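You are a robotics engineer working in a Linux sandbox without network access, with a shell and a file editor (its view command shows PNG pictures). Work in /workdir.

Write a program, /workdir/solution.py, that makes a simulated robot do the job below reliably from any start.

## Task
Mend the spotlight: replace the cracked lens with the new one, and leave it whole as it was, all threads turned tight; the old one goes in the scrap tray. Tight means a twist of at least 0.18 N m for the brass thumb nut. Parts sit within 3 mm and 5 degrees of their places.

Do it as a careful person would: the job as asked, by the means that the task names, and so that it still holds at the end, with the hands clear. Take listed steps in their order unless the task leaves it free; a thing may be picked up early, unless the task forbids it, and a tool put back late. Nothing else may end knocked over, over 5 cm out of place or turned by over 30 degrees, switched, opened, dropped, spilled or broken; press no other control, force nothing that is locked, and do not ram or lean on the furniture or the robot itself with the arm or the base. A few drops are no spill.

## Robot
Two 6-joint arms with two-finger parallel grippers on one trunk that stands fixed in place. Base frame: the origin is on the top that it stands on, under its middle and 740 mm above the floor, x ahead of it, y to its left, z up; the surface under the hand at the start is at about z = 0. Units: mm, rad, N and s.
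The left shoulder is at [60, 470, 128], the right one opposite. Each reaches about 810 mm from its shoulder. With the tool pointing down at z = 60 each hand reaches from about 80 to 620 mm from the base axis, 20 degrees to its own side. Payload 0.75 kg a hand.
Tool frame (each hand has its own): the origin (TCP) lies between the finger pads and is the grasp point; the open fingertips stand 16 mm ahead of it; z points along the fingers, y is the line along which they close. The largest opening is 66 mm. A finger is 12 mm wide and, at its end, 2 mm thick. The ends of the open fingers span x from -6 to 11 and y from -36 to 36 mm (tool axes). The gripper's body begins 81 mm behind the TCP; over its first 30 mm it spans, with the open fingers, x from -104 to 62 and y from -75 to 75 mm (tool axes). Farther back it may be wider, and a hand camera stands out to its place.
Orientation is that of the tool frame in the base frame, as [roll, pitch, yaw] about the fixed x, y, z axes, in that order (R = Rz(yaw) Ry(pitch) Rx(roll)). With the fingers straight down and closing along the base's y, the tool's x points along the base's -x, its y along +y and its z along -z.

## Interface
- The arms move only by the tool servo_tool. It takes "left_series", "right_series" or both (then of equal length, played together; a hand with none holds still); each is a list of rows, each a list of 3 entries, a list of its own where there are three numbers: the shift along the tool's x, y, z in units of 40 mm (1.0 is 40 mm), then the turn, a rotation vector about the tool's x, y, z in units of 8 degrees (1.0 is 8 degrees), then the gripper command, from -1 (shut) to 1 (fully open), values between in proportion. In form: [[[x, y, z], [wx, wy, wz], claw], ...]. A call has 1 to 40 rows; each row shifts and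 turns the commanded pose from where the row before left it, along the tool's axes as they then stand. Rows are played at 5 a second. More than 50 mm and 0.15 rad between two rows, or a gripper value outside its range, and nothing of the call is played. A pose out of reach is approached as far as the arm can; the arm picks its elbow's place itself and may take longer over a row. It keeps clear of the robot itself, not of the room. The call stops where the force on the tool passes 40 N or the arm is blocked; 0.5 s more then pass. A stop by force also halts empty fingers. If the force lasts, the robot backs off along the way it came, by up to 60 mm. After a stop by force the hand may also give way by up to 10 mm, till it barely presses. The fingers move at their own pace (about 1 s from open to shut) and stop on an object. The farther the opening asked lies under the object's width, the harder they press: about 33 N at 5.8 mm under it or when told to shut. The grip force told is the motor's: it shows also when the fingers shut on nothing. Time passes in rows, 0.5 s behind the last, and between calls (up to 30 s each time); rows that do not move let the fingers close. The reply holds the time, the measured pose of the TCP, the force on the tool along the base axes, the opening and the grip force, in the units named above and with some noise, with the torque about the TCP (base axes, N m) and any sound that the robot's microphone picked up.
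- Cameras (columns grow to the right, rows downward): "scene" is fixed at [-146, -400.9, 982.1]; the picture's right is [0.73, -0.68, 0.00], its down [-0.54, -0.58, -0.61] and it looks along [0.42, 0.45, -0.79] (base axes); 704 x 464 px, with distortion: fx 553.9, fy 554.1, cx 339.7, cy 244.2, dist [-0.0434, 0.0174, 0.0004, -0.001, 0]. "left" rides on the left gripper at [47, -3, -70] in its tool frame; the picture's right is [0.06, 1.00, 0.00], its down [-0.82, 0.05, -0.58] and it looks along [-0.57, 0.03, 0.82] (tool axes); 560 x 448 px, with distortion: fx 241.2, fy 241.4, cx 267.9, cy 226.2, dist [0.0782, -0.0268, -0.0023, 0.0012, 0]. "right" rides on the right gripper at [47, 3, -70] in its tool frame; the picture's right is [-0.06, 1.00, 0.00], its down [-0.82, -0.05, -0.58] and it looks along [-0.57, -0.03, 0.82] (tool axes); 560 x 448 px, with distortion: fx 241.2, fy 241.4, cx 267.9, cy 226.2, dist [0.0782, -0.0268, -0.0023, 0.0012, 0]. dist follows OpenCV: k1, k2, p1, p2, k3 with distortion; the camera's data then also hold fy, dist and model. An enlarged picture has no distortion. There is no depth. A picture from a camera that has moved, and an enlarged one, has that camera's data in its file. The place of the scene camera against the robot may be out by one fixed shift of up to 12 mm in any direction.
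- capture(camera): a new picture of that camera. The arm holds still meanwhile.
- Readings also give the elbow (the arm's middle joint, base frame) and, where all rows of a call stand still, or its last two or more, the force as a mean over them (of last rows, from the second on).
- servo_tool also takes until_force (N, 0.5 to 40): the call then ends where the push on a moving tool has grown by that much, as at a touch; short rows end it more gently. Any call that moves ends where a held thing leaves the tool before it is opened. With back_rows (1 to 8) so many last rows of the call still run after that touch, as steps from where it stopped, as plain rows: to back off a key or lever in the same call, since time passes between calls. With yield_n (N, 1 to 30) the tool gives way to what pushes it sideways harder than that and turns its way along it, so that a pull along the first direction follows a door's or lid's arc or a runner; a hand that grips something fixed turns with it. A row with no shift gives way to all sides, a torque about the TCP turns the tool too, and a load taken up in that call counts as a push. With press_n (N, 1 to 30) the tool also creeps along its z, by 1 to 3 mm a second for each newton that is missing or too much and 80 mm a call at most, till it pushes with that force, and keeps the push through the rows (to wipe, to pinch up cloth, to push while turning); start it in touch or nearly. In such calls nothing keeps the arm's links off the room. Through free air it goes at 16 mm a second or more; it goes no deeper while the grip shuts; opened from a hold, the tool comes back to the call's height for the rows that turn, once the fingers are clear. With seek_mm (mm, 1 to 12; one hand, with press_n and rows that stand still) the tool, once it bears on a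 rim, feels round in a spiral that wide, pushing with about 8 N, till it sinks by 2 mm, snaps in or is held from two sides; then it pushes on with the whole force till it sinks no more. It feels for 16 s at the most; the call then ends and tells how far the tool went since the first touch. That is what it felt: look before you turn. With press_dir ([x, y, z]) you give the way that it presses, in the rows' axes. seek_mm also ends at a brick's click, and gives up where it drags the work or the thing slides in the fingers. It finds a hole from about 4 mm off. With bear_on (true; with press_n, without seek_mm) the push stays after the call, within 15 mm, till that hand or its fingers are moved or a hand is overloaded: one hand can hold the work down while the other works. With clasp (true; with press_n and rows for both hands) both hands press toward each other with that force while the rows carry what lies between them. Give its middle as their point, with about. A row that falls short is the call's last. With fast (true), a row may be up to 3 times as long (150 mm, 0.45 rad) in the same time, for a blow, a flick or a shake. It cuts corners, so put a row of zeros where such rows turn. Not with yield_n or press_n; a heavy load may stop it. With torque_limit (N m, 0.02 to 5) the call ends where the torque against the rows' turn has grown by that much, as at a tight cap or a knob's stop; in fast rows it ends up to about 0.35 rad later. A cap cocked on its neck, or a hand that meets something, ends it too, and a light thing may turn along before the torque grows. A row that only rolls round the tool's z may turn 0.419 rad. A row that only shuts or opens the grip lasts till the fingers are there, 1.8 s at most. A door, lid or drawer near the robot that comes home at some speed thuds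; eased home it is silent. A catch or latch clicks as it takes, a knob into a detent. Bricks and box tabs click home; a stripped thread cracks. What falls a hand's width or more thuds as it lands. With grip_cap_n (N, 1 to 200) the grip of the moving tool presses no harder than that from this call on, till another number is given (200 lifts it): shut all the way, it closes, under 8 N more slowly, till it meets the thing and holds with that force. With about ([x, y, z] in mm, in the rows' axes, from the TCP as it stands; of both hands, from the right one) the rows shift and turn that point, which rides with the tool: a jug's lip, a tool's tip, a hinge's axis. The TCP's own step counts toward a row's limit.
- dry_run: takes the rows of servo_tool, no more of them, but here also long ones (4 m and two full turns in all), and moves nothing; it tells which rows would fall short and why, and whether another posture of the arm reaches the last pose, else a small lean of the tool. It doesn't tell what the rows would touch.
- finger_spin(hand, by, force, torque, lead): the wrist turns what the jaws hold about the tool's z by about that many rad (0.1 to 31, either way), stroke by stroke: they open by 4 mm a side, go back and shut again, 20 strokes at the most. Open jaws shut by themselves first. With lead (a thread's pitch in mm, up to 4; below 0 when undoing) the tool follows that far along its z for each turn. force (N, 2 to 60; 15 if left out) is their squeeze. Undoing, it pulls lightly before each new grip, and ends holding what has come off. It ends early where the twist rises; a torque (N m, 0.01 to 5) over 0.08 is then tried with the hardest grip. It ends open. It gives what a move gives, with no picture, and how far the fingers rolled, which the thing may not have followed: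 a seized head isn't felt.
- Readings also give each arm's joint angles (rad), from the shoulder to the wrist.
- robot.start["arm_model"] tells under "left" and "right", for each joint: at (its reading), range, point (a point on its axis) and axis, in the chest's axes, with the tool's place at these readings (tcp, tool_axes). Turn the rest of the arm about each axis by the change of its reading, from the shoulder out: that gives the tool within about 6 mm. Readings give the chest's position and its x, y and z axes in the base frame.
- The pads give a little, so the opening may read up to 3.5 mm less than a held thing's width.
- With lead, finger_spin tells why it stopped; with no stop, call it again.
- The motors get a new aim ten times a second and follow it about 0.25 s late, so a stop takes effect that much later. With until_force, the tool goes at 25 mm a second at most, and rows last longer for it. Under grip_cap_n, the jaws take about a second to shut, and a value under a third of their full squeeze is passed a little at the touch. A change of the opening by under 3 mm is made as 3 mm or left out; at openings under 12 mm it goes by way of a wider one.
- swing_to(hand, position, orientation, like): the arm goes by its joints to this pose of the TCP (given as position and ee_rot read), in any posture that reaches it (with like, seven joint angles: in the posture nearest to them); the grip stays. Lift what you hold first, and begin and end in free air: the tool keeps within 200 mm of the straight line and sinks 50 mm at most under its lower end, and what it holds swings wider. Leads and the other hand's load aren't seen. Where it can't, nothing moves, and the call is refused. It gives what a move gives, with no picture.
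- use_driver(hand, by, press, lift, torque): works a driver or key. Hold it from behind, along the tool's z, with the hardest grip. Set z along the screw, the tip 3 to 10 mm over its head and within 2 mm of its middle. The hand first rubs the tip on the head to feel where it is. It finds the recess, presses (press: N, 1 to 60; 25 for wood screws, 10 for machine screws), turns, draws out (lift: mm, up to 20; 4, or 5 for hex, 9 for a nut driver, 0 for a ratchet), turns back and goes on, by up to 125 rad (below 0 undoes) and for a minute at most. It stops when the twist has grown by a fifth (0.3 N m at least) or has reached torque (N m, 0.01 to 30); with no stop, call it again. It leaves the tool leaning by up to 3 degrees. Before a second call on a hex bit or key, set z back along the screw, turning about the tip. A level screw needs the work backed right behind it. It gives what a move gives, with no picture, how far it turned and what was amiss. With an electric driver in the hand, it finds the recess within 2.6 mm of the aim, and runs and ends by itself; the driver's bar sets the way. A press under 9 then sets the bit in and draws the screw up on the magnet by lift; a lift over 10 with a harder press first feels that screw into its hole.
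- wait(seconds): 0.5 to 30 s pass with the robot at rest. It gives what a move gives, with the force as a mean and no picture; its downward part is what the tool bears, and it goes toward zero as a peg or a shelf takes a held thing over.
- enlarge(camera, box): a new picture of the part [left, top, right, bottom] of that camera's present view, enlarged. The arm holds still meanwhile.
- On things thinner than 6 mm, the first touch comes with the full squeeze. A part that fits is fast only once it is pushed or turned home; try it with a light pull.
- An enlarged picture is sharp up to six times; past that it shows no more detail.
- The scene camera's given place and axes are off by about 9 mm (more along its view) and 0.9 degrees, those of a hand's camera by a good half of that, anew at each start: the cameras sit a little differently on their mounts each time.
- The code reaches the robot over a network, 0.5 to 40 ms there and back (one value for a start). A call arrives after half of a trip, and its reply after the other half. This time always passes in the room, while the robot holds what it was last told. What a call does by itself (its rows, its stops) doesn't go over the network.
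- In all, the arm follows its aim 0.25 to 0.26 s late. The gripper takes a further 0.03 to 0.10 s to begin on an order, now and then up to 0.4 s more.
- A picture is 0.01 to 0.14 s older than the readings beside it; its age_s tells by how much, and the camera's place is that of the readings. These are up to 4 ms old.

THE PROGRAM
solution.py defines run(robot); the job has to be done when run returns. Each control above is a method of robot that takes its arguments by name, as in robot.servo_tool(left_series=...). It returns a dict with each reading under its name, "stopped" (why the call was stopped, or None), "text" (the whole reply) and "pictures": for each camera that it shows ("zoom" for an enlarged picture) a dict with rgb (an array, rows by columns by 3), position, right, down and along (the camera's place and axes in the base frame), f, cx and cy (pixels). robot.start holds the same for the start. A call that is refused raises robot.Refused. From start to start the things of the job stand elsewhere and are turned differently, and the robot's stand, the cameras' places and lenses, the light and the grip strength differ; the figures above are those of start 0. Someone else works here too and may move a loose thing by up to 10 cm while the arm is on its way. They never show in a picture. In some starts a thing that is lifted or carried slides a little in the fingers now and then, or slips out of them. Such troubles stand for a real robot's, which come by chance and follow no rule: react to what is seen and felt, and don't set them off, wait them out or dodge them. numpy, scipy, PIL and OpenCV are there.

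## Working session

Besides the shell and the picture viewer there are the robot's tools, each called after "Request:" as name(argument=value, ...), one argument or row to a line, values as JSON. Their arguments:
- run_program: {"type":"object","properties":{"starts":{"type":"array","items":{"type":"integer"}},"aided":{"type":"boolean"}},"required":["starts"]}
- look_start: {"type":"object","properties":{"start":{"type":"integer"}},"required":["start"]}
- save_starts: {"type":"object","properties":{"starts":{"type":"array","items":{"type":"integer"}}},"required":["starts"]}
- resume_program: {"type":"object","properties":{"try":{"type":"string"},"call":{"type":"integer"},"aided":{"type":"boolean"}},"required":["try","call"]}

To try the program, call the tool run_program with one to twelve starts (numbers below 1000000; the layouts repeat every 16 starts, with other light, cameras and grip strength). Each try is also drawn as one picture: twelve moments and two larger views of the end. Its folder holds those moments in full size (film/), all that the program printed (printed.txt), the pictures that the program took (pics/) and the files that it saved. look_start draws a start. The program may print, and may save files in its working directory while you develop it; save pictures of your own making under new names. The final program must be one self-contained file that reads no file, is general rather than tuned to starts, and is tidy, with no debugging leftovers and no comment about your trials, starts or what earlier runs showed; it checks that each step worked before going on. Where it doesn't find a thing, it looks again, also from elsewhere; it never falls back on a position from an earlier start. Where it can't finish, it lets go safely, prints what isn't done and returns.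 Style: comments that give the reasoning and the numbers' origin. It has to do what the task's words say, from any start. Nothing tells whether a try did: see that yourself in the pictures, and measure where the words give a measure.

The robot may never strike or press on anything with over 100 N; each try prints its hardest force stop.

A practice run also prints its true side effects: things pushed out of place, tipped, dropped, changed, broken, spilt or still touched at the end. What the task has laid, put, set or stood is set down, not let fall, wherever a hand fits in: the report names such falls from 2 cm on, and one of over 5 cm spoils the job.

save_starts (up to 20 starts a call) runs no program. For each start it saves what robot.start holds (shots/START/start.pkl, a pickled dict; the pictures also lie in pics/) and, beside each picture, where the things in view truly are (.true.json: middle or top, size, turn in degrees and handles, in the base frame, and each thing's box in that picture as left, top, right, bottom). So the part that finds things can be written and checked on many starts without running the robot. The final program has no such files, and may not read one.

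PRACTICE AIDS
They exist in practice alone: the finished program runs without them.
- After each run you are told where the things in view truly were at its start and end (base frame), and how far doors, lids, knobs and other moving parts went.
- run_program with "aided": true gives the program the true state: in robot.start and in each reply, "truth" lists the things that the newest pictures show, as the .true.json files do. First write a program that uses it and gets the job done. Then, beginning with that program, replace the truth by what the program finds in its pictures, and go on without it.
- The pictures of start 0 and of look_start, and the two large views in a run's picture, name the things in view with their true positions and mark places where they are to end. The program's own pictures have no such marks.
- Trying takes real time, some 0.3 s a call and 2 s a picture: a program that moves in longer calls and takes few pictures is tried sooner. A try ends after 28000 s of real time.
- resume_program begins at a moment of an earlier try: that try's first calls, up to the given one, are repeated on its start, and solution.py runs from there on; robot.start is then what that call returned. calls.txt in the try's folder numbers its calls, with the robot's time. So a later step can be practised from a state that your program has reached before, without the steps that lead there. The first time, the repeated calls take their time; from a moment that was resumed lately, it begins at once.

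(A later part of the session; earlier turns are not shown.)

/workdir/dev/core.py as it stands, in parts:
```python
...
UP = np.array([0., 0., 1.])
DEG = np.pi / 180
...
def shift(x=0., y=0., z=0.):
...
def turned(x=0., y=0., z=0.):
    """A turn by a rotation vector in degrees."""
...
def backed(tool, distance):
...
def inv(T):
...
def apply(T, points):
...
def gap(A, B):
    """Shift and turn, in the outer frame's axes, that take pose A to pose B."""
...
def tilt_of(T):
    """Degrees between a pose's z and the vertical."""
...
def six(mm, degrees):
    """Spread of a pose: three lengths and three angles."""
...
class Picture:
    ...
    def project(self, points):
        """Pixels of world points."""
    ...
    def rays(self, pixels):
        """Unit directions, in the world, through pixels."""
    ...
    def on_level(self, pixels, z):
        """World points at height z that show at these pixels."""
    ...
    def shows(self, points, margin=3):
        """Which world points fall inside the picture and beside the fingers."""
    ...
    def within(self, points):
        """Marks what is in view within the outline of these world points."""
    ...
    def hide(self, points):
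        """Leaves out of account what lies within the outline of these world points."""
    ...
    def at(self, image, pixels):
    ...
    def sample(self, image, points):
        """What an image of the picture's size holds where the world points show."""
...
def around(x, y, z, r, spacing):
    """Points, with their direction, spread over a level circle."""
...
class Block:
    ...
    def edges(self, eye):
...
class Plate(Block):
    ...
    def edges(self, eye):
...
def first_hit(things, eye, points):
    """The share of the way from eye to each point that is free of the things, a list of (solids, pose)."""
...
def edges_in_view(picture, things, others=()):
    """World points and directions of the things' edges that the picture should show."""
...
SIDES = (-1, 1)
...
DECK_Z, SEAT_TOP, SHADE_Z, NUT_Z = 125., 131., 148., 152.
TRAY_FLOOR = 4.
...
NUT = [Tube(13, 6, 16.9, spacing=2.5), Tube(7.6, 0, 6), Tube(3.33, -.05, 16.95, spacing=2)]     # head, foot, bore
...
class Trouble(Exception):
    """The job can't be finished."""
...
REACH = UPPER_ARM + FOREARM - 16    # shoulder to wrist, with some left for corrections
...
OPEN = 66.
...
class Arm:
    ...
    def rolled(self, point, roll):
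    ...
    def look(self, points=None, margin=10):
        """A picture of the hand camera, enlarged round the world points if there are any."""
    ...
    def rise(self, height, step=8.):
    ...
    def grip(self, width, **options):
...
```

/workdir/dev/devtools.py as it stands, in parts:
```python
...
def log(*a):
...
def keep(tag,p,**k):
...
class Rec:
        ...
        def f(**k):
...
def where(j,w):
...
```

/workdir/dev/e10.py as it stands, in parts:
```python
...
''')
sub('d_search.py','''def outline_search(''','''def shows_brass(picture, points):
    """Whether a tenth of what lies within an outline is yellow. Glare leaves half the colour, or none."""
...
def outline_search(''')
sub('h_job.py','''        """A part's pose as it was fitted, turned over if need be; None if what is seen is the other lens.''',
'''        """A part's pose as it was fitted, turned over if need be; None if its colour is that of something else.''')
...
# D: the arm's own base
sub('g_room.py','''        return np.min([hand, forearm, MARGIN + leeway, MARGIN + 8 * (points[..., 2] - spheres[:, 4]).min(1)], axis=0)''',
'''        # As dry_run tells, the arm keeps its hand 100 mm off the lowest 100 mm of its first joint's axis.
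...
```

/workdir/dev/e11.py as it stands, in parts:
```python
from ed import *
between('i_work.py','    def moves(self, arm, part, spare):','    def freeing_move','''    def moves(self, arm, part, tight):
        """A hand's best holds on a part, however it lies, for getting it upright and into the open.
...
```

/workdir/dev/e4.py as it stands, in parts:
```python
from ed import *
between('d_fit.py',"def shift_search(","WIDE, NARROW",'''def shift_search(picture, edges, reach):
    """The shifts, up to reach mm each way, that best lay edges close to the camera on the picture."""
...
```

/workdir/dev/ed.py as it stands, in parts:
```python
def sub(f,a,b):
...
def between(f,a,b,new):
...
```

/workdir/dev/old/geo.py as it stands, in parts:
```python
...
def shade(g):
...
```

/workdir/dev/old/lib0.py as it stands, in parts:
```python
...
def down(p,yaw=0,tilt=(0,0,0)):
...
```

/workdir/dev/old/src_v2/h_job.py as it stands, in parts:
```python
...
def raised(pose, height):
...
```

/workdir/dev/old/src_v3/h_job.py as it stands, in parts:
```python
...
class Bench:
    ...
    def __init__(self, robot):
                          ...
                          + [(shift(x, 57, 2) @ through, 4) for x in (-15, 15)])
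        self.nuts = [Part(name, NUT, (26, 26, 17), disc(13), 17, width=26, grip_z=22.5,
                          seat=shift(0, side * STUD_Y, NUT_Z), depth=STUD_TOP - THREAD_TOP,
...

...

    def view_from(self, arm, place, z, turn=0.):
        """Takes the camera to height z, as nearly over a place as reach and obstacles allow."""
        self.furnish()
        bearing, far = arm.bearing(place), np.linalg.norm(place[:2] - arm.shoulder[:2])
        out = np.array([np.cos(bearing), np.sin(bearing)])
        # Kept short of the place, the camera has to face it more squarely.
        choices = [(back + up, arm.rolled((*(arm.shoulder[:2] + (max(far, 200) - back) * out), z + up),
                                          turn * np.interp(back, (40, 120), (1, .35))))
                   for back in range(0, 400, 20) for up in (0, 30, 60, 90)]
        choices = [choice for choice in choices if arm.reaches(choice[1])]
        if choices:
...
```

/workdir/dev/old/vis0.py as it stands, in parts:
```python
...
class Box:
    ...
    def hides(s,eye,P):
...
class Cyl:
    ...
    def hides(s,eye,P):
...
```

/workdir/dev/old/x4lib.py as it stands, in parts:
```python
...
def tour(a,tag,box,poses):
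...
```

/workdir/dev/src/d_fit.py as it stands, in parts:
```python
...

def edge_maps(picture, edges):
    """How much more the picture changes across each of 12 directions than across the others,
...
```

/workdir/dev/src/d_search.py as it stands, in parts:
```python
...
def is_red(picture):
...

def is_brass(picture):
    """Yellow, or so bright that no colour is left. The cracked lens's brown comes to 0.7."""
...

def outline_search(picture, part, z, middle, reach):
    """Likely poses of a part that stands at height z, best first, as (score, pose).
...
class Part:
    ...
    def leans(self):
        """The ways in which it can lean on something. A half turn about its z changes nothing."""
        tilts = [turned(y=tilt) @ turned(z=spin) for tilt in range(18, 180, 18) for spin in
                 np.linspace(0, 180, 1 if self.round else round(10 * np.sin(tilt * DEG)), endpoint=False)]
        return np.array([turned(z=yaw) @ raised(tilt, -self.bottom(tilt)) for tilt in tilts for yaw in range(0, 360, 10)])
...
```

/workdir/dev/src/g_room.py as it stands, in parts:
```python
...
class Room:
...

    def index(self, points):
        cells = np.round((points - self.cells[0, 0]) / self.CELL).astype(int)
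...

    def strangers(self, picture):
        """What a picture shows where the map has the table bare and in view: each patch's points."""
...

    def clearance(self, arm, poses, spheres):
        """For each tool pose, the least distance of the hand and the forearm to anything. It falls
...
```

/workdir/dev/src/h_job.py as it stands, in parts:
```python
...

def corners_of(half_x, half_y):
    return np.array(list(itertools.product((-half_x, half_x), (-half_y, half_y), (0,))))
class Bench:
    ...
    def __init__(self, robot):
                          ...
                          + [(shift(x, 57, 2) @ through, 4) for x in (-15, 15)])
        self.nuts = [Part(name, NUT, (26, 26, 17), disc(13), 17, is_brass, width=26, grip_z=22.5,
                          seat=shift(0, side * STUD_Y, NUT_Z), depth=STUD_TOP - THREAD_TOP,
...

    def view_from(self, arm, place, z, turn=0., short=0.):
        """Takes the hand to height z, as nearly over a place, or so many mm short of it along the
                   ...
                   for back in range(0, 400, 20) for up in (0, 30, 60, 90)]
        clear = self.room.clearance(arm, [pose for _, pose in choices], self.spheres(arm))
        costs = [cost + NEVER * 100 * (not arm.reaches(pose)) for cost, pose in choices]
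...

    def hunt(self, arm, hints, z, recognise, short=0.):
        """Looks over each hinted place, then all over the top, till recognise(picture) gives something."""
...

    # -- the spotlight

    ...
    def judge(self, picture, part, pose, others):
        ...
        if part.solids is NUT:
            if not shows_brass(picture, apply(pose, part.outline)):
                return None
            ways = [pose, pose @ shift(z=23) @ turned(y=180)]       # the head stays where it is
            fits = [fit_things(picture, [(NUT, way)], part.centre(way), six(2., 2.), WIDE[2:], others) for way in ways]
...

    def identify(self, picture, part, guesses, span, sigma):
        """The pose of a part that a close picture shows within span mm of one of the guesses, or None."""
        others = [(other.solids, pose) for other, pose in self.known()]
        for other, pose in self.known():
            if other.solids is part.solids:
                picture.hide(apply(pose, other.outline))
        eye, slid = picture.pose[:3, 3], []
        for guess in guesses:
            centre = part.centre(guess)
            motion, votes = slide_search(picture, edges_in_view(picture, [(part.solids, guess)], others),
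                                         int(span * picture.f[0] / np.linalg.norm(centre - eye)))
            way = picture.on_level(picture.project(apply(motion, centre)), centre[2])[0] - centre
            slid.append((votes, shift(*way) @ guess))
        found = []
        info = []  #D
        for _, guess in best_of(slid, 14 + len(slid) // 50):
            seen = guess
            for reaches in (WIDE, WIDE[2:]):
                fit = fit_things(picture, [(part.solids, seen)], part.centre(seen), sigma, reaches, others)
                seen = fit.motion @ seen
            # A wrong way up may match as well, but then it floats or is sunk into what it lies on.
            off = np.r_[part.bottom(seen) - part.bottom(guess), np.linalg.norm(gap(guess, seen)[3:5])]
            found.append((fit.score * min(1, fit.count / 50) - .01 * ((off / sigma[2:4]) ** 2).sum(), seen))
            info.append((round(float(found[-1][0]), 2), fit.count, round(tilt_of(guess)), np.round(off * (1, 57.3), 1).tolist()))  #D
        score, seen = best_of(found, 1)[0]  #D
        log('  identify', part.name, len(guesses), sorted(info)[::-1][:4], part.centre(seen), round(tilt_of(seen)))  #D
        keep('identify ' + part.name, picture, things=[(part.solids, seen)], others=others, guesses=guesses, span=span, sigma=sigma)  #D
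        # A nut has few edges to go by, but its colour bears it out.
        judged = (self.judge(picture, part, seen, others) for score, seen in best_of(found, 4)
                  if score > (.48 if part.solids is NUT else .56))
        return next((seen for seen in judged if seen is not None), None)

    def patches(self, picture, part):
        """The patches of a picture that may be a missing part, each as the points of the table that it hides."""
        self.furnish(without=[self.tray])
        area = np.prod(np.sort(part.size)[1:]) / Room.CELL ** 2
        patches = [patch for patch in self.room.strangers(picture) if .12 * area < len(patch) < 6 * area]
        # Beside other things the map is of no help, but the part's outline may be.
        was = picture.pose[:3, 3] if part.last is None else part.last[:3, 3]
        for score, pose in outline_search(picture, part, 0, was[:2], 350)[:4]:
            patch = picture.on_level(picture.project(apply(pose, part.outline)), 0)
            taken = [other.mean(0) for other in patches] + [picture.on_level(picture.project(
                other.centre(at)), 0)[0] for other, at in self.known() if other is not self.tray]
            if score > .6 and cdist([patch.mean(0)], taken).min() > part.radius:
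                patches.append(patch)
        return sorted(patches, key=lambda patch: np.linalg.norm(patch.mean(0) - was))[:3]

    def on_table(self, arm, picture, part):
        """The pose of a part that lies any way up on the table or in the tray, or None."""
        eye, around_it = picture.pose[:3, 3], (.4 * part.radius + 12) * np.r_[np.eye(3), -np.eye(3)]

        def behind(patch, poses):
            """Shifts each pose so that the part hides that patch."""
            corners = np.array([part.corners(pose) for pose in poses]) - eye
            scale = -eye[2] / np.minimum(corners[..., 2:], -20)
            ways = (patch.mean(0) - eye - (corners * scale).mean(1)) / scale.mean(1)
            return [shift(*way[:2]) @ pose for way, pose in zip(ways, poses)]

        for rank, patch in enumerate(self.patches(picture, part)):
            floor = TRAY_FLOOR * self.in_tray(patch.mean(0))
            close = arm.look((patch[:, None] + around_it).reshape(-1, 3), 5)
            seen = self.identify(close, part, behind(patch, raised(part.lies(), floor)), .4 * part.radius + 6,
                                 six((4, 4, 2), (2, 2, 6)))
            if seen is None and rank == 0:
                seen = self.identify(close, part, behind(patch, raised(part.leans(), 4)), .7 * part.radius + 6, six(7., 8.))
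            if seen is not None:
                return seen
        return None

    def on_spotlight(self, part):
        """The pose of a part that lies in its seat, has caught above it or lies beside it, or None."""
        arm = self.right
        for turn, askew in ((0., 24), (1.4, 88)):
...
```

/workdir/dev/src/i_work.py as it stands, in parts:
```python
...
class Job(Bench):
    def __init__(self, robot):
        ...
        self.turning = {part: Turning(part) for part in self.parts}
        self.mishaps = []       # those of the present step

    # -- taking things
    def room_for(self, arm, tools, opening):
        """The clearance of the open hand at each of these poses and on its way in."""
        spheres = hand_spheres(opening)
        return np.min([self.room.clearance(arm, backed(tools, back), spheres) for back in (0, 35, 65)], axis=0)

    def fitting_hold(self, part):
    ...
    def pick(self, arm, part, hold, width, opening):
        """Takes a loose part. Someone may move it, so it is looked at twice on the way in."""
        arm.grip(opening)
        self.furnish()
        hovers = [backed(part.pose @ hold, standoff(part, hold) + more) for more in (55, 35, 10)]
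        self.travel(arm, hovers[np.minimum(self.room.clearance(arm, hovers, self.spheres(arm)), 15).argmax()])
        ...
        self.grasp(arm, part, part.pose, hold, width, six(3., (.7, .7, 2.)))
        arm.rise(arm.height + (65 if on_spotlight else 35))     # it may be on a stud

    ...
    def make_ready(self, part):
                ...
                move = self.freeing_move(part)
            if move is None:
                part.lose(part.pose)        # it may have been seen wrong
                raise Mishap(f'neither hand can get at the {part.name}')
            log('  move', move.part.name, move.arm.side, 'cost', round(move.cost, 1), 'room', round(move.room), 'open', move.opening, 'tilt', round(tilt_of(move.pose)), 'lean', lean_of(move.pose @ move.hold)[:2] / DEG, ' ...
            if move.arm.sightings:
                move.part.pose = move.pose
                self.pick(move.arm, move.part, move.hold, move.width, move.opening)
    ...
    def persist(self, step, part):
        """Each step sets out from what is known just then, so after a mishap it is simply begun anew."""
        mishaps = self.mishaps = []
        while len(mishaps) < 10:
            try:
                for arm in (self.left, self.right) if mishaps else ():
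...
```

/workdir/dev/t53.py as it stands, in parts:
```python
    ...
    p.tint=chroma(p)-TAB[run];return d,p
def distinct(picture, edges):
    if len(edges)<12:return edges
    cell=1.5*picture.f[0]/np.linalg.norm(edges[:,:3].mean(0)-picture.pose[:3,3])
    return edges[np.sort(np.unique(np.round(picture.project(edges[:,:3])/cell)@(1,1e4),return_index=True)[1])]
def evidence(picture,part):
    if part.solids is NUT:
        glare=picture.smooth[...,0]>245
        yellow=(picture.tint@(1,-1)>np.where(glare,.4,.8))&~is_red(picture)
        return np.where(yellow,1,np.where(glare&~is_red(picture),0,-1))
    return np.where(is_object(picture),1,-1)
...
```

```bash
cd /workdir/dev && cat > e13.py <<'EOF'
from ed import *
# ---- fitting: edges that fall on each other
sub('d_fit.py','''def edge_maps(picture, edges):''','''def distinct(picture, edges):
    """Of edge points that show within 1.5 mm of each other, one: a part seen edge-on would else match any line."""
    if not len(edges):
        return edges
    cell = 1.5 * picture.f[0] / np.linalg.norm(edges[:, :3].mean(0) - picture.pose[:3, 3])
    return edges[np.unique(np.round(picture.project(edges[:, :3]) / cell) @ (1, 1e4), return_index=True)[1]]


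def edge_maps(picture, edges):''')
# ---- colours
between('d_search.py','def is_brass(picture):','def outline_search(','''def is_glare(picture):
    return (picture.smooth[..., 0] > 245) & ~is_red(picture)


def is_yellow(picture, least=.4):
    return (picture.tint @ (1, -1) > least) & ~is_red(picture)


def is_brass(picture):
    """Yellower than the cracked lens's brown, which comes to 0.7. Glare leaves half the colour, or none."""
    return is_yellow(picture, np.where(is_glare(picture), .4, .8))


def colour_misfit(picture, part, pose, others, evidence):
    """The share of a pose's silhouette that isn't of the part's colour, and of a band round it that is.
    evidence is 1 where the picture has that colour, -1 where it hasn't and 0 where one can't tell."""
    u, eye = picture.project(apply(pose, part.outline)), picture.pose[:3, 3]
    cell = np.ptp(u, axis=0).max() / 40
    pixels = grid(*[np.arange(low - 4 * cell, high + 4 * cell, cell) for low, high in zip(u.min(0), u.max(0))])[..., :2]
    own, rest = (first_hit(things, eye, eye + 2000 * picture.rays(pixels)).reshape(pixels.shape[:2])
                 for things in ([(part.solids, pose)], others))
    votes = picture.at(evidence, pixels) * ((pixels > 0) & (pixels < picture.size - 1)).all(-1)
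    band = ndimage.binary_dilation(own < 1, iterations=4) & ~ndimage.binary_dilation(own < 1)
    inside, outside = votes[own < rest], votes[band & ((rest == 1) | (part.solids is NUT))]
    return (inside < 0).sum() / (abs(inside).sum() + 1), (outside > 0).sum() / (abs(outside).sum() + 10)


''')
sub('d_search.py','''for tilt in range(18, 180, 18) for spin in
                 np.linspace(0, 180, 1 if self.round else round(10 * np.sin(tilt * DEG)), endpoint=False)]''',
'''for tilt in range(0, 181, 18) for spin in
                 np.linspace(0, 180, 1 if self.round else max(1, round(10 * np.sin(tilt * DEG))), endpoint=False)]''')
sub('h_job.py','Part(name, NUT, (26, 26, 17), disc(13), 17, is_brass, width=26','Part(name, NUT, (26, 26, 17), disc(13), 17, width=26')
sub('h_job.py','''            if not shows_brass(picture, apply(pose, part.outline)):
                return None
''','''            inside = picture.within(apply(pose, part.outline))
            if is_brass(picture)[inside].sum() <= .09 * inside.sum():       # in the worst glare it is a sixth
                return None
''')
between('h_job.py','    def identify(self','    def patches(self','''    def identify(self, picture, part, guesses, span, sigma):
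        """The pose of a part that a close picture shows within span mm of one of the guesses, as (score, pose).
        The list that it gives is empty if none is good enough."""
        others = [(other.solids, pose) for other, pose in self.known()]
        for other, pose in self.known():
            if other.solids is part.solids:
                picture.hide(apply(pose, other.outline))

        def edges_of(pose):
            return distinct(picture, edges_in_view(picture, [(part.solids, pose)], others))

        eye, slid, found = picture.pose[:3, 3], [], []
        for guess in guesses:
            centre = part.centre(guess)
            motion, votes = slide_search(picture, edges_of(guess), int(span * picture.f[0] / np.linalg.norm(centre - eye)))
            way = picture.on_level(picture.project(apply(motion, centre)), centre[2])[0] - centre
            slid.append((votes, shift(*way) @ guess))
        evidence = picture.free * (np.where(is_yellow(picture), 1, is_glare(picture) - 1) if part.solids is NUT
                                   else np.where(is_object(picture), 1, -1))
        info = []  #D
        for _, guess in best_of(slid, 16 + len(slid) // 50):
            seen = guess
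            for reaches in (WIDE, WIDE[2:]):
                fit = fit_edges(picture, lambda motion: edges_of(motion @ seen), part.centre(seen), sigma, reaches)
                seen = fit.motion @ seen
            # A wrong way up may match as well, but then it floats or is sunk into what it lies on.
            off = np.r_[part.bottom(seen) - part.bottom(guess), np.linalg.norm(gap(guess, seen)[3:5])]
            inside, outside = colour_misfit(picture, part, seen, others, evidence)      # the rim alone makes a tenth
            found.append((fit.score * min(1, fit.count / 45) - .01 * ((off / sigma[2:4]) ** 2).sum()
                          - .6 * max(0, inside - .12) - .4 * outside, seen))
            info.append((round(float(found[-1][0]), 2), fit.count, round(tilt_of(guess)), np.round([*off * (1, 57.3), inside, outside], 1).tolist()))  #D
        score, seen = best_of(found, 1)[0]  #D
        log('  identify', part.name, len(guesses), sorted(info)[::-1][:4], part.centre(seen), round(tilt_of(seen)))  #D
        keep('identify ' + part.name, picture, things=[(part.solids, seen)], others=others, guesses=guesses, span=span, sigma=sigma)  #D
        for score, seen in best_of(found, 3):
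            seen = self.judge(picture, part, seen, others) if score > (.4 if part.solids is NUT else .5) else None
            if seen is not None:
                return [(score, seen)]
        return []

''')
between('h_job.py','    def patches(self',None,'''    def patches(self, picture, part):
        """The patches of a picture that may be a missing part, each as the points of the table that it hides."""
        cells = self.room.cells

        def marked(image):
            return picture.shows(cells) & picture.sample(image, cells)

        def hidden_by(things):
            return ndimage.binary_dilation(np.any([marked(picture.within(apply(pose, other.outline)))
                                                   for other, pose in self.known() if other in things], axis=0)
                                           | np.zeros(cells.shape[:2], bool))

        self.furnish(without=[self.tray])
        objects, known = marked(is_object(picture)), hidden_by(self.parts + [self.body])
        if part.solids is NUT:      # the leaflet shows brass too, but with paper round it
            brass = marked(ndimage.binary_dilation(is_brass(picture), iterations=2)) & ~hidden_by(self.nuts)
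            blobs = [blob for blob in blobs_of(brass) if (objects & ~known)[
                ndimage.binary_dilation(blob, iterations=4) & ~ndimage.binary_dilation(blob)].mean() < .6]
        else:
            blobs = blobs_of(objects & ~known)
        # Where it touches something else, the map or the part's outline may set it apart.
        blobs += blobs_of(objects & self.room.in_sight(picture.pose[:3, 3], objects))
        area = np.prod(np.sort(part.size)[1:]) / Room.CELL ** 2
        patches = [cells[blob] for blob in blobs if .12 * area < blob.sum() < (10 if part.solids is NUT else 6) * area]
        for score, pose in outline_search(picture, part, 0, picture.pose[:2, 3], 350)[:3] if part.solids is not NUT else ():
            patch = picture.on_level(picture.project(apply(pose, part.outline)), 0)
            if score > .6 and not known[self.room.index(patch.mean(0))[:2]]:
                patches.append(patch)
        apart = cdist(*[np.reshape([patch.mean(0) for patch in patches], (-1, 3))] * 2)
        return [patch for k, patch in enumerate(patches) if (apart[k, :k] > part.radius).all()]

    def footing(self, picture, part, patch):
        """The point that a part would lie on if it were that patch. A nut may lie on the shade."""
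        pixel = picture.project(patch.mean(0))
        high = picture.on_level(pixel, NUT_Z + 8)[0]
        if part.solids is NUT and oblong(32, 77)(*apply(inv(self.spot), high)[:2]):
            return high - 8 * UP
        low = picture.on_level(pixel, part.size[2] / 2)[0]
        return np.r_[low[:2], TRAY_FLOOR * self.in_tray(low)]

    def examine(self, arm, picture, part, patch):
        """A close look at a patch: [(score, pose)] if it is the part, whichever way up."""
        eye, footing = picture.pose[:3, 3], self.footing(picture, part, patch)

        def behind(poses):
            """Shifts each pose so that the part hides the patch."""
            corners = np.array([part.corners(pose) for pose in poses]) - eye
            scale = -eye[2] / np.minimum(corners[..., 2:], -20)
            ways = (patch.mean(0) - eye - (corners * scale).mean(1)) / scale.mean(1)
            return [shift(*way[:2]) @ pose for way, pose in zip(ways, poses)]

        close = arm.look(footing + part.size[2] / 2 * UP + (1.3 * part.radius + 12) * np.r_[np.eye(3), -np.eye(3)], 5)
        found = self.identify(close, part, behind(raised(part.lies(), footing[2])), .4 * part.radius + 6,
                              six((4, 4, 2.5), (3, 3, 6)))
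        if not found or found[0][0] < SURE:
            found += self.identify(close, part, behind(raised(part.leans(), footing[2] + 4)), .7 * part.radius + 6,
                                   six(7., 8.))
        return found

    def look_at(self, arm, place, turn):
        """A picture that has a place between the open fingers, taken with the wrist rolled by about turn."""
        self.furnish()
        ways = np.array(list(itertools.product(np.arange(-9, 10) * .3, (50, 100, 160, 230, 320), (0, 40, 80))))
        poses = np.array([arm.rolled((*place[:2], 220 + place[2] / 4 + up), roll) @ shift(x=short)
                          for roll, short, up in ways])
        clear = self.room.clearance(arm, poses, hand_spheres(OPEN))
        costs = abs(ways - (turn, 0, 0)) @ (80, 1, 1) + 30 * np.maximum(0, MARGIN - clear)
        try:
            self.travel(arm, poses[costs.argmin()])
        except Mishap as mishap:
            print(f'Looking from where the hand is: {mishap}.')
        arm.grip(OPEN)
        picture = arm.look()
        self.room.carve(picture, doubt=2)
        return picture

    def comb(self, arm, part, hints):
        """Looks at each hinted place from three sides, then all over the top, and follows up what it sees
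        on the way. Gives the part's pose, or None."""
        places, visited = hints + self.tour(arm), []
        while places:
            place, found, leads = places.pop(0), [], []
            if any(np.linalg.norm(place - other) < 40 for other in visited):
                continue
            visited.append(place)
            for turn in SIDE_VIEWS:
                picture = self.look_at(arm, place, turn)
                for patch in self.patches(picture, part):
                    footing = self.footing(picture, part, patch)
                    if np.linalg.norm(footing - place) < 60 + part.radius:
                        found += self.examine(arm, picture, part, patch)
                    elif np.linalg.norm(footing[:2] - arm.shoulder[:2]) < REACH + 100:
                        leads.append(footing)
                log('  comb', arm.side, place, turn, [round(float(s), 2) for s, _ in found], np.round(leads).tolist())  #D
                if found and best_of(found, 1)[0][0] > SURE:
                    break
            if found:
                return best_of(found, 1)[0][1]
            places = sorted(places + leads, key=lambda other: np.linalg.norm(other - visited[0]) / (
                3 if other[2] or any(other is lead for lead in leads + hints) else 1))
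        return None

    def on_spotlight(self, part):
        """The pose of a part that lies in its seat, has caught above it or lies beside it, or None."""
        arm, found = self.right, []
        for turn, askew in ((0., 24), (1.4, 88)):
            self.view_from(arm, self.spot[:3, 3], 255, turn)
            picture = self.align(arm.look(apply(self.spot, corners_of(55, 90) + [[DECK_Z * UP], [190 * UP]]).reshape(-1, 3)))
            # The rings and straight edges that belong there must not be taken for the part's.
            for edge in edges_in_view(picture, self.stack(self.spot)):
                picture.hide(edge[:3] + np.outer((-2.5, 2.5), edge[3:]))
            if self.old_lens.seated or self.new_lens.seated:
                picture.hide(apply(self.spot, around(0, 0, DECK_Z + 16, 22, 5)[:, :3]))
            picture.free = cv2.erode(picture.free, np.ones((5, 5)))
            if part.round:
                guesses = [raised(part.seat, part.depth), *raised(part.lies(), SEAT_TOP), *raised(part.rests, DECK_Z)]
            else:
                # It lies flat, or has one end up on a stud, or hangs on both with one side down.
                lifts = ((0, 0, 0), (1, 0, 0), (.5, 12, 0), (.7, 24, 0), (.5, 0, 17), (1, 0, 34), (.8, 10, 20), (.8, -10, 20))
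                guesses = [raised(part.seat, share * part.depth) @ turned(z=yaw) @ turned(side * x, side * y)
                           for yaw in range(-askew, askew + 1, 8) for share, x, y in lifts
                           for side in (SIDES if x or y else (1,))]
            found += self.identify(picture, part, self.spot @ guesses, 75 if part.round else 30, six(6., 6.))
            if found and found[0][0] > SURE:
                break
        return best_of(found, 1)[0][1] if found else None

    def nearest_arms(self, point):
        """The arms that have learnt their errors, the one nearest to a point first."""
        return sorted((arm for arm in (self.right, self.left) if arm.sightings),
                      key=lambda arm: np.linalg.norm((point - arm.shoulder)[:2]))

    def search(self, part):
        """Finds a part that has gone missing."""
        last = self.spot if part.last is None else part.last
        hints = [] if part.last is None else [last[:3, 3] * (1, 1, 0)]
        if last[2, 3] > 100 and np.linalg.norm((last - self.spot)[:2, 3]) < 150:
            if part.solids is NUT:
                hints = [min(((self.spot @ nut.seat)[:3, 3] for nut in self.nuts),
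                             key=lambda stud: np.linalg.norm(stud - last[:3, 3]))] + hints
            else:
                part.pose = self.on_spotlight(part)
        if part.pose is None:
            scene = self.scene()
            hints += [self.footing(scene, part, patch) for patch in self.patches(scene, part)]
            poses = (self.comb(arm, part, hints) for arm in self.nearest_arms(last[:3, 3]))
            part.pose = next((pose for pose in poses if pose is not None), None)
        if part.pose is None:
            raise Trouble(f'the {part.name} is nowhere to be seen')
        if not part.round:      # most likely it has the same end forward
            part.pose = min((part.pose @ turned(z=turn) for turn in (0, 180)),
                            key=lambda pose: np.linalg.norm(gap(last, pose)[3:]))
        if self.sits(part, part.pose, 9 if part in self.nuts else 4):      # a nut may rest on top of the thread
            part.pose, part.seated = None, True
        else:
            self.room.clear_under(part)
''')
between('h_job.py','    def view_from(self','        clear = self.room.clearance(arm, [pose for _','''    def view_from(self, arm, place, z, turn=0.):
        """Takes the hand to height z, as nearly over a place as reach and obstacles allow."""
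        self.furnish()
        bearing, far = arm.bearing(place), np.linalg.norm(place[:2] - arm.shoulder[:2])
        out = np.array([np.cos(bearing), np.sin(bearing)])
        # Kept short of the place, the camera has to face it more squarely.
        choices = [(back + up, arm.rolled((*(arm.shoulder[:2] + (max(far, 200) - back) * out), z + up),
                                          turn * np.interp(back, (40, 120), (1, .35))))
                   for back in range(0, 400, 20) for up in (0, 30, 60, 90)]
''')
between('h_job.py','    def hunt(self','    # -- the spotlight','''    def tour(self, arm):
        """Places from which an arm's camera covers all that the arm can reach."""
        return [np.array([x, y * np.sign(arm.shoulder[1]), 0.])
                for x, y in ((250, 300), (230, 480), (450, 400), (450, 150), (330, -80), (160, 0), (120, 220))]

    def hunt(self, arm, hints, z, recognise):
        """Looks over each hinted place, then all over the top, till recognise(picture) gives something."""
        for place, turn in [(hint, turn) for hint in hints for turn in (0., 1.5)] + [(at, 0.) for at in self.tour(arm)]:
            self.view_from(arm, place, z, turn)
            found = recognise(arm.look())
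            if found is not None:
                return found
        return None

''')
sub('h_job.py','''def corners_of(half_x, half_y):''','''SIDE_VIEWS = (0., 2.1, -2.1)    # rolls of the wrist that have its camera look all round
SURE = .7                       # a match this good needs no second look


def blobs_of(marks):
    labels, count = ndimage.label(ndimage.binary_closing(ndimage.binary_opening(marks, np.ones((2, 2))), iterations=2))
    return [labels == k + 1 for k in range(count)]


def corners_of(half_x, half_y):''')
between('g_room.py','    def strangers(self','    def clearance(self','''    def in_sight(self, eye, cells):
        """Which of the marked cells the map has bare and in view from there."""
        cells = cells.copy()
        for z in np.arange(0, min(eye[2], self.TALL), 8):
            points = self.cells[cells]
            cells[cells] = self.distance[self.index(points + (eye - points) * z / eye[2])] > 6
        return cells

''')
sub('g_room.py','''    def index(self, points):''','''    def clear_under(self, part):
        """Where a part has come to lie, nothing else is higher."""
        outline = apply(part.pose, part.outline)
        hull = cv2.convexHull(np.transpose(self.index(outline)[1::-1]).astype(np.int32))
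        under = ndimage.binary_dilation(cv2.fillConvexPoly(np.zeros(self.heights.shape, np.uint8), hull, 1), iterations=2)
        self.heights[under] = np.minimum(self.heights[under], max(0, outline[:, 2].min() - 3))

    def index(self, points):''')
# ---- work: failed holds, looking round a part that seems out of reach
sub('i_work.py','''        self.mishaps = []       # those of the present step
''','''        self.mishaps, self.failed = [], []      # in the present step; the tool's poses at the grips that failed
''')
sub('i_work.py','''        """The clearance of the open hand at each of these poses and on its way in."""
        spheres = hand_spheres(opening)
        return np.min([self.room.clearance(arm, backed(tools, back), spheres) for back in (0, 35, 65)], axis=0)
''','''        """The clearance of the open hand at each of these poses and on its way in. It counts as less
        where a grip within about 30 mm and 20 degrees has failed."""
        room = np.min([self.room.clearance(arm, backed(tools, back), hand_spheres(opening)) for back in (0, 35, 65)], 0)
        return room - sum(12 * (np.linalg.norm((tools - tool) * (60, 60, 60, 1), axis=(1, 2)) < 40) for tool in self.failed)
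''')
sub('i_work.py','''        arm.grip(opening)
        self.furnish()
        hovers''','''        self.failed.append(part.pose @ hold)
        arm.grip(opening)
        self.furnish()
        hovers''')
sub('i_work.py','''        arm.rise(arm.height + (65 if on_spotlight else 35))''','''        self.failed.pop()
        arm.rise(arm.height + (65 if on_spotlight else 35))''')
sub('i_work.py','''        mishaps = self.mishaps = []
''','''        mishaps = self.mishaps = []
        self.failed = []
''')
sub('i_work.py','''            if move is None:
                part.lose(part.pose)        # it may have been seen wrong
''','''            if move is None:
                # The map counts as taken what hasn't been seen, and the part may have been seen wrong.
                for turn in SIDE_VIEWS:
                    self.look_at(self.nearest_arms(part.pose[:3, 3])[0], part.centre(part.pose), turn)
                part.lose(part.pose)
''')
EOF
python3 e13.py; sed -i 's/^SKIP=(/SKIP=("failed",/' devtools.py; ./build.sh devtools.py y5.py; cat y6.py y7.py
```

```text
# practice only: drops parts onto all sorts of things and has them recovered
def drop(j,part,rng):
    arm=j.right;j.take(part)
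    for _ in range(20):
        targets=[(p,q) for p,q in j.known()]
        p,q=targets[rng.integers(len(targets))];a=rng.uniform(0,6.28)
        xy=q[:2,3]+rng.uniform(.3,1.3)*(min(p.size[:2])/2+(0 if rng.random()<.6 else 50))*np.array([np.cos(a),np.sin(a)])
        j.furnish();goal=None
        for z in np.arange(rng.uniform(60,200),330,15):
            g=arm.rolled((*xy,z),rng.uniform(-1.5,1.5))@turned(y=rng.uniform(-12,12))
            if j.room.clearance(arm,[g],j.spheres(arm))[0]>14:goal=g;break
        if goal is not None:break
    j.travel(arm,goal);P=arm.tool@part.held
    arm.claw=float(np.clip(2*(arm.gripped+12)/OPEN-1,-1,1));arm.play([arm.aim]*2);arm.load=None;part.lose(P);arm.grip(0)
    j.robot.wait(seconds=1.5);r=j.robot.capture(camera='scene');w='nut' if 'nut' in part.name else part.name
    log('DROP',part.name,'over',p.name,P[:3,3].round(),'->',[(t['centre'],t['yaw'],t.get('tilt')) for t in r.get('truth',[]) if w in t['name'] and 'centre' in t])
    j.back_off(arm)
def run(robot):
    j=restore(robot,BASE,CK);rng=np.random.default_rng(SEED);ok=0
    for n in range(COUNT):
        part=eval(PARTS[n%len(PARTS)])
        try:
            j.persist(lambda p:drop(j,p,rng),part);checkpoint(j,f'd{n}')
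            j.persist(j.park,part);truth(j,part);ok+=1
        except Trouble as e:
            log('TROUBLE',e);PARTS[n%len(PARTS)]=PARTS[(n+1)%len(PARTS)]
    log('END',ok,'of',COUNT);print('recovered',ok,'of',COUNT)
BASE,CK,PARTS='030_start36','d4',['j.retainer','j.nuts[1]']
```

```bash
cd /workdir/dev; ls; wc -l src/*.py; cat build.sh; ls /workdir/runs | tail -20
```

```text
ba2.py
build.sh
core.py
devtools.py
e1.py
e10.py
e11.py
e12.py
e13.py
e2.py
e3.py
e4.py
e5.py
e6.py
e7.py
e8.py
e9.py
ed.py
kview.py
ld
lg
mont.py
off.py
old
plot.py
pm.py
src
t20.py
t21.py
t22.py
t23.py
t30.py
t31.py
t31h.py
t32.py
t33.py
t34.py
t35.py
t36.py
t37.py
t38.py
t39.py
t40.py
t41.py
t42.py
t43.py
t44.py
t45.py
t46.py
t47.py
t48.py
t49.py
t50.py
t51.py
t52.py
t53.py
t54.py
y1.py
y2.py
y3.py
y4.py
y5.py
y6.py
y7.py
y8.py
y9.py
   167 src/a_geometry.py
   127 src/b_solids.py
    37 src/c_parts.py
   135 src/d_fit.py
   163 src/d_search.py
    93 src/e_arm.py
   267 src/f_control.py
   169 src/g_room.py
    47 src/g_turning.py
   488 src/h_job.py
   511 src/i_work.py
  2204 total
#!/bin/bash
# usage: build.sh [extra dev files]
cd /workdir/dev; cat src/*.py > core.py; cat core.py "$@" > /workdir/solution.py; python3 -m py_compile /workdir/solution.py
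034_start91
034_start92
034_start93
034_start94
034_start95
035_start3
036_start3
037_start100
037_start101
037_start86
037_start88
037_start90
037_start91
037_start93
037_start94
037_start96
037_start97
037_start98
037_start99
038_start6
```

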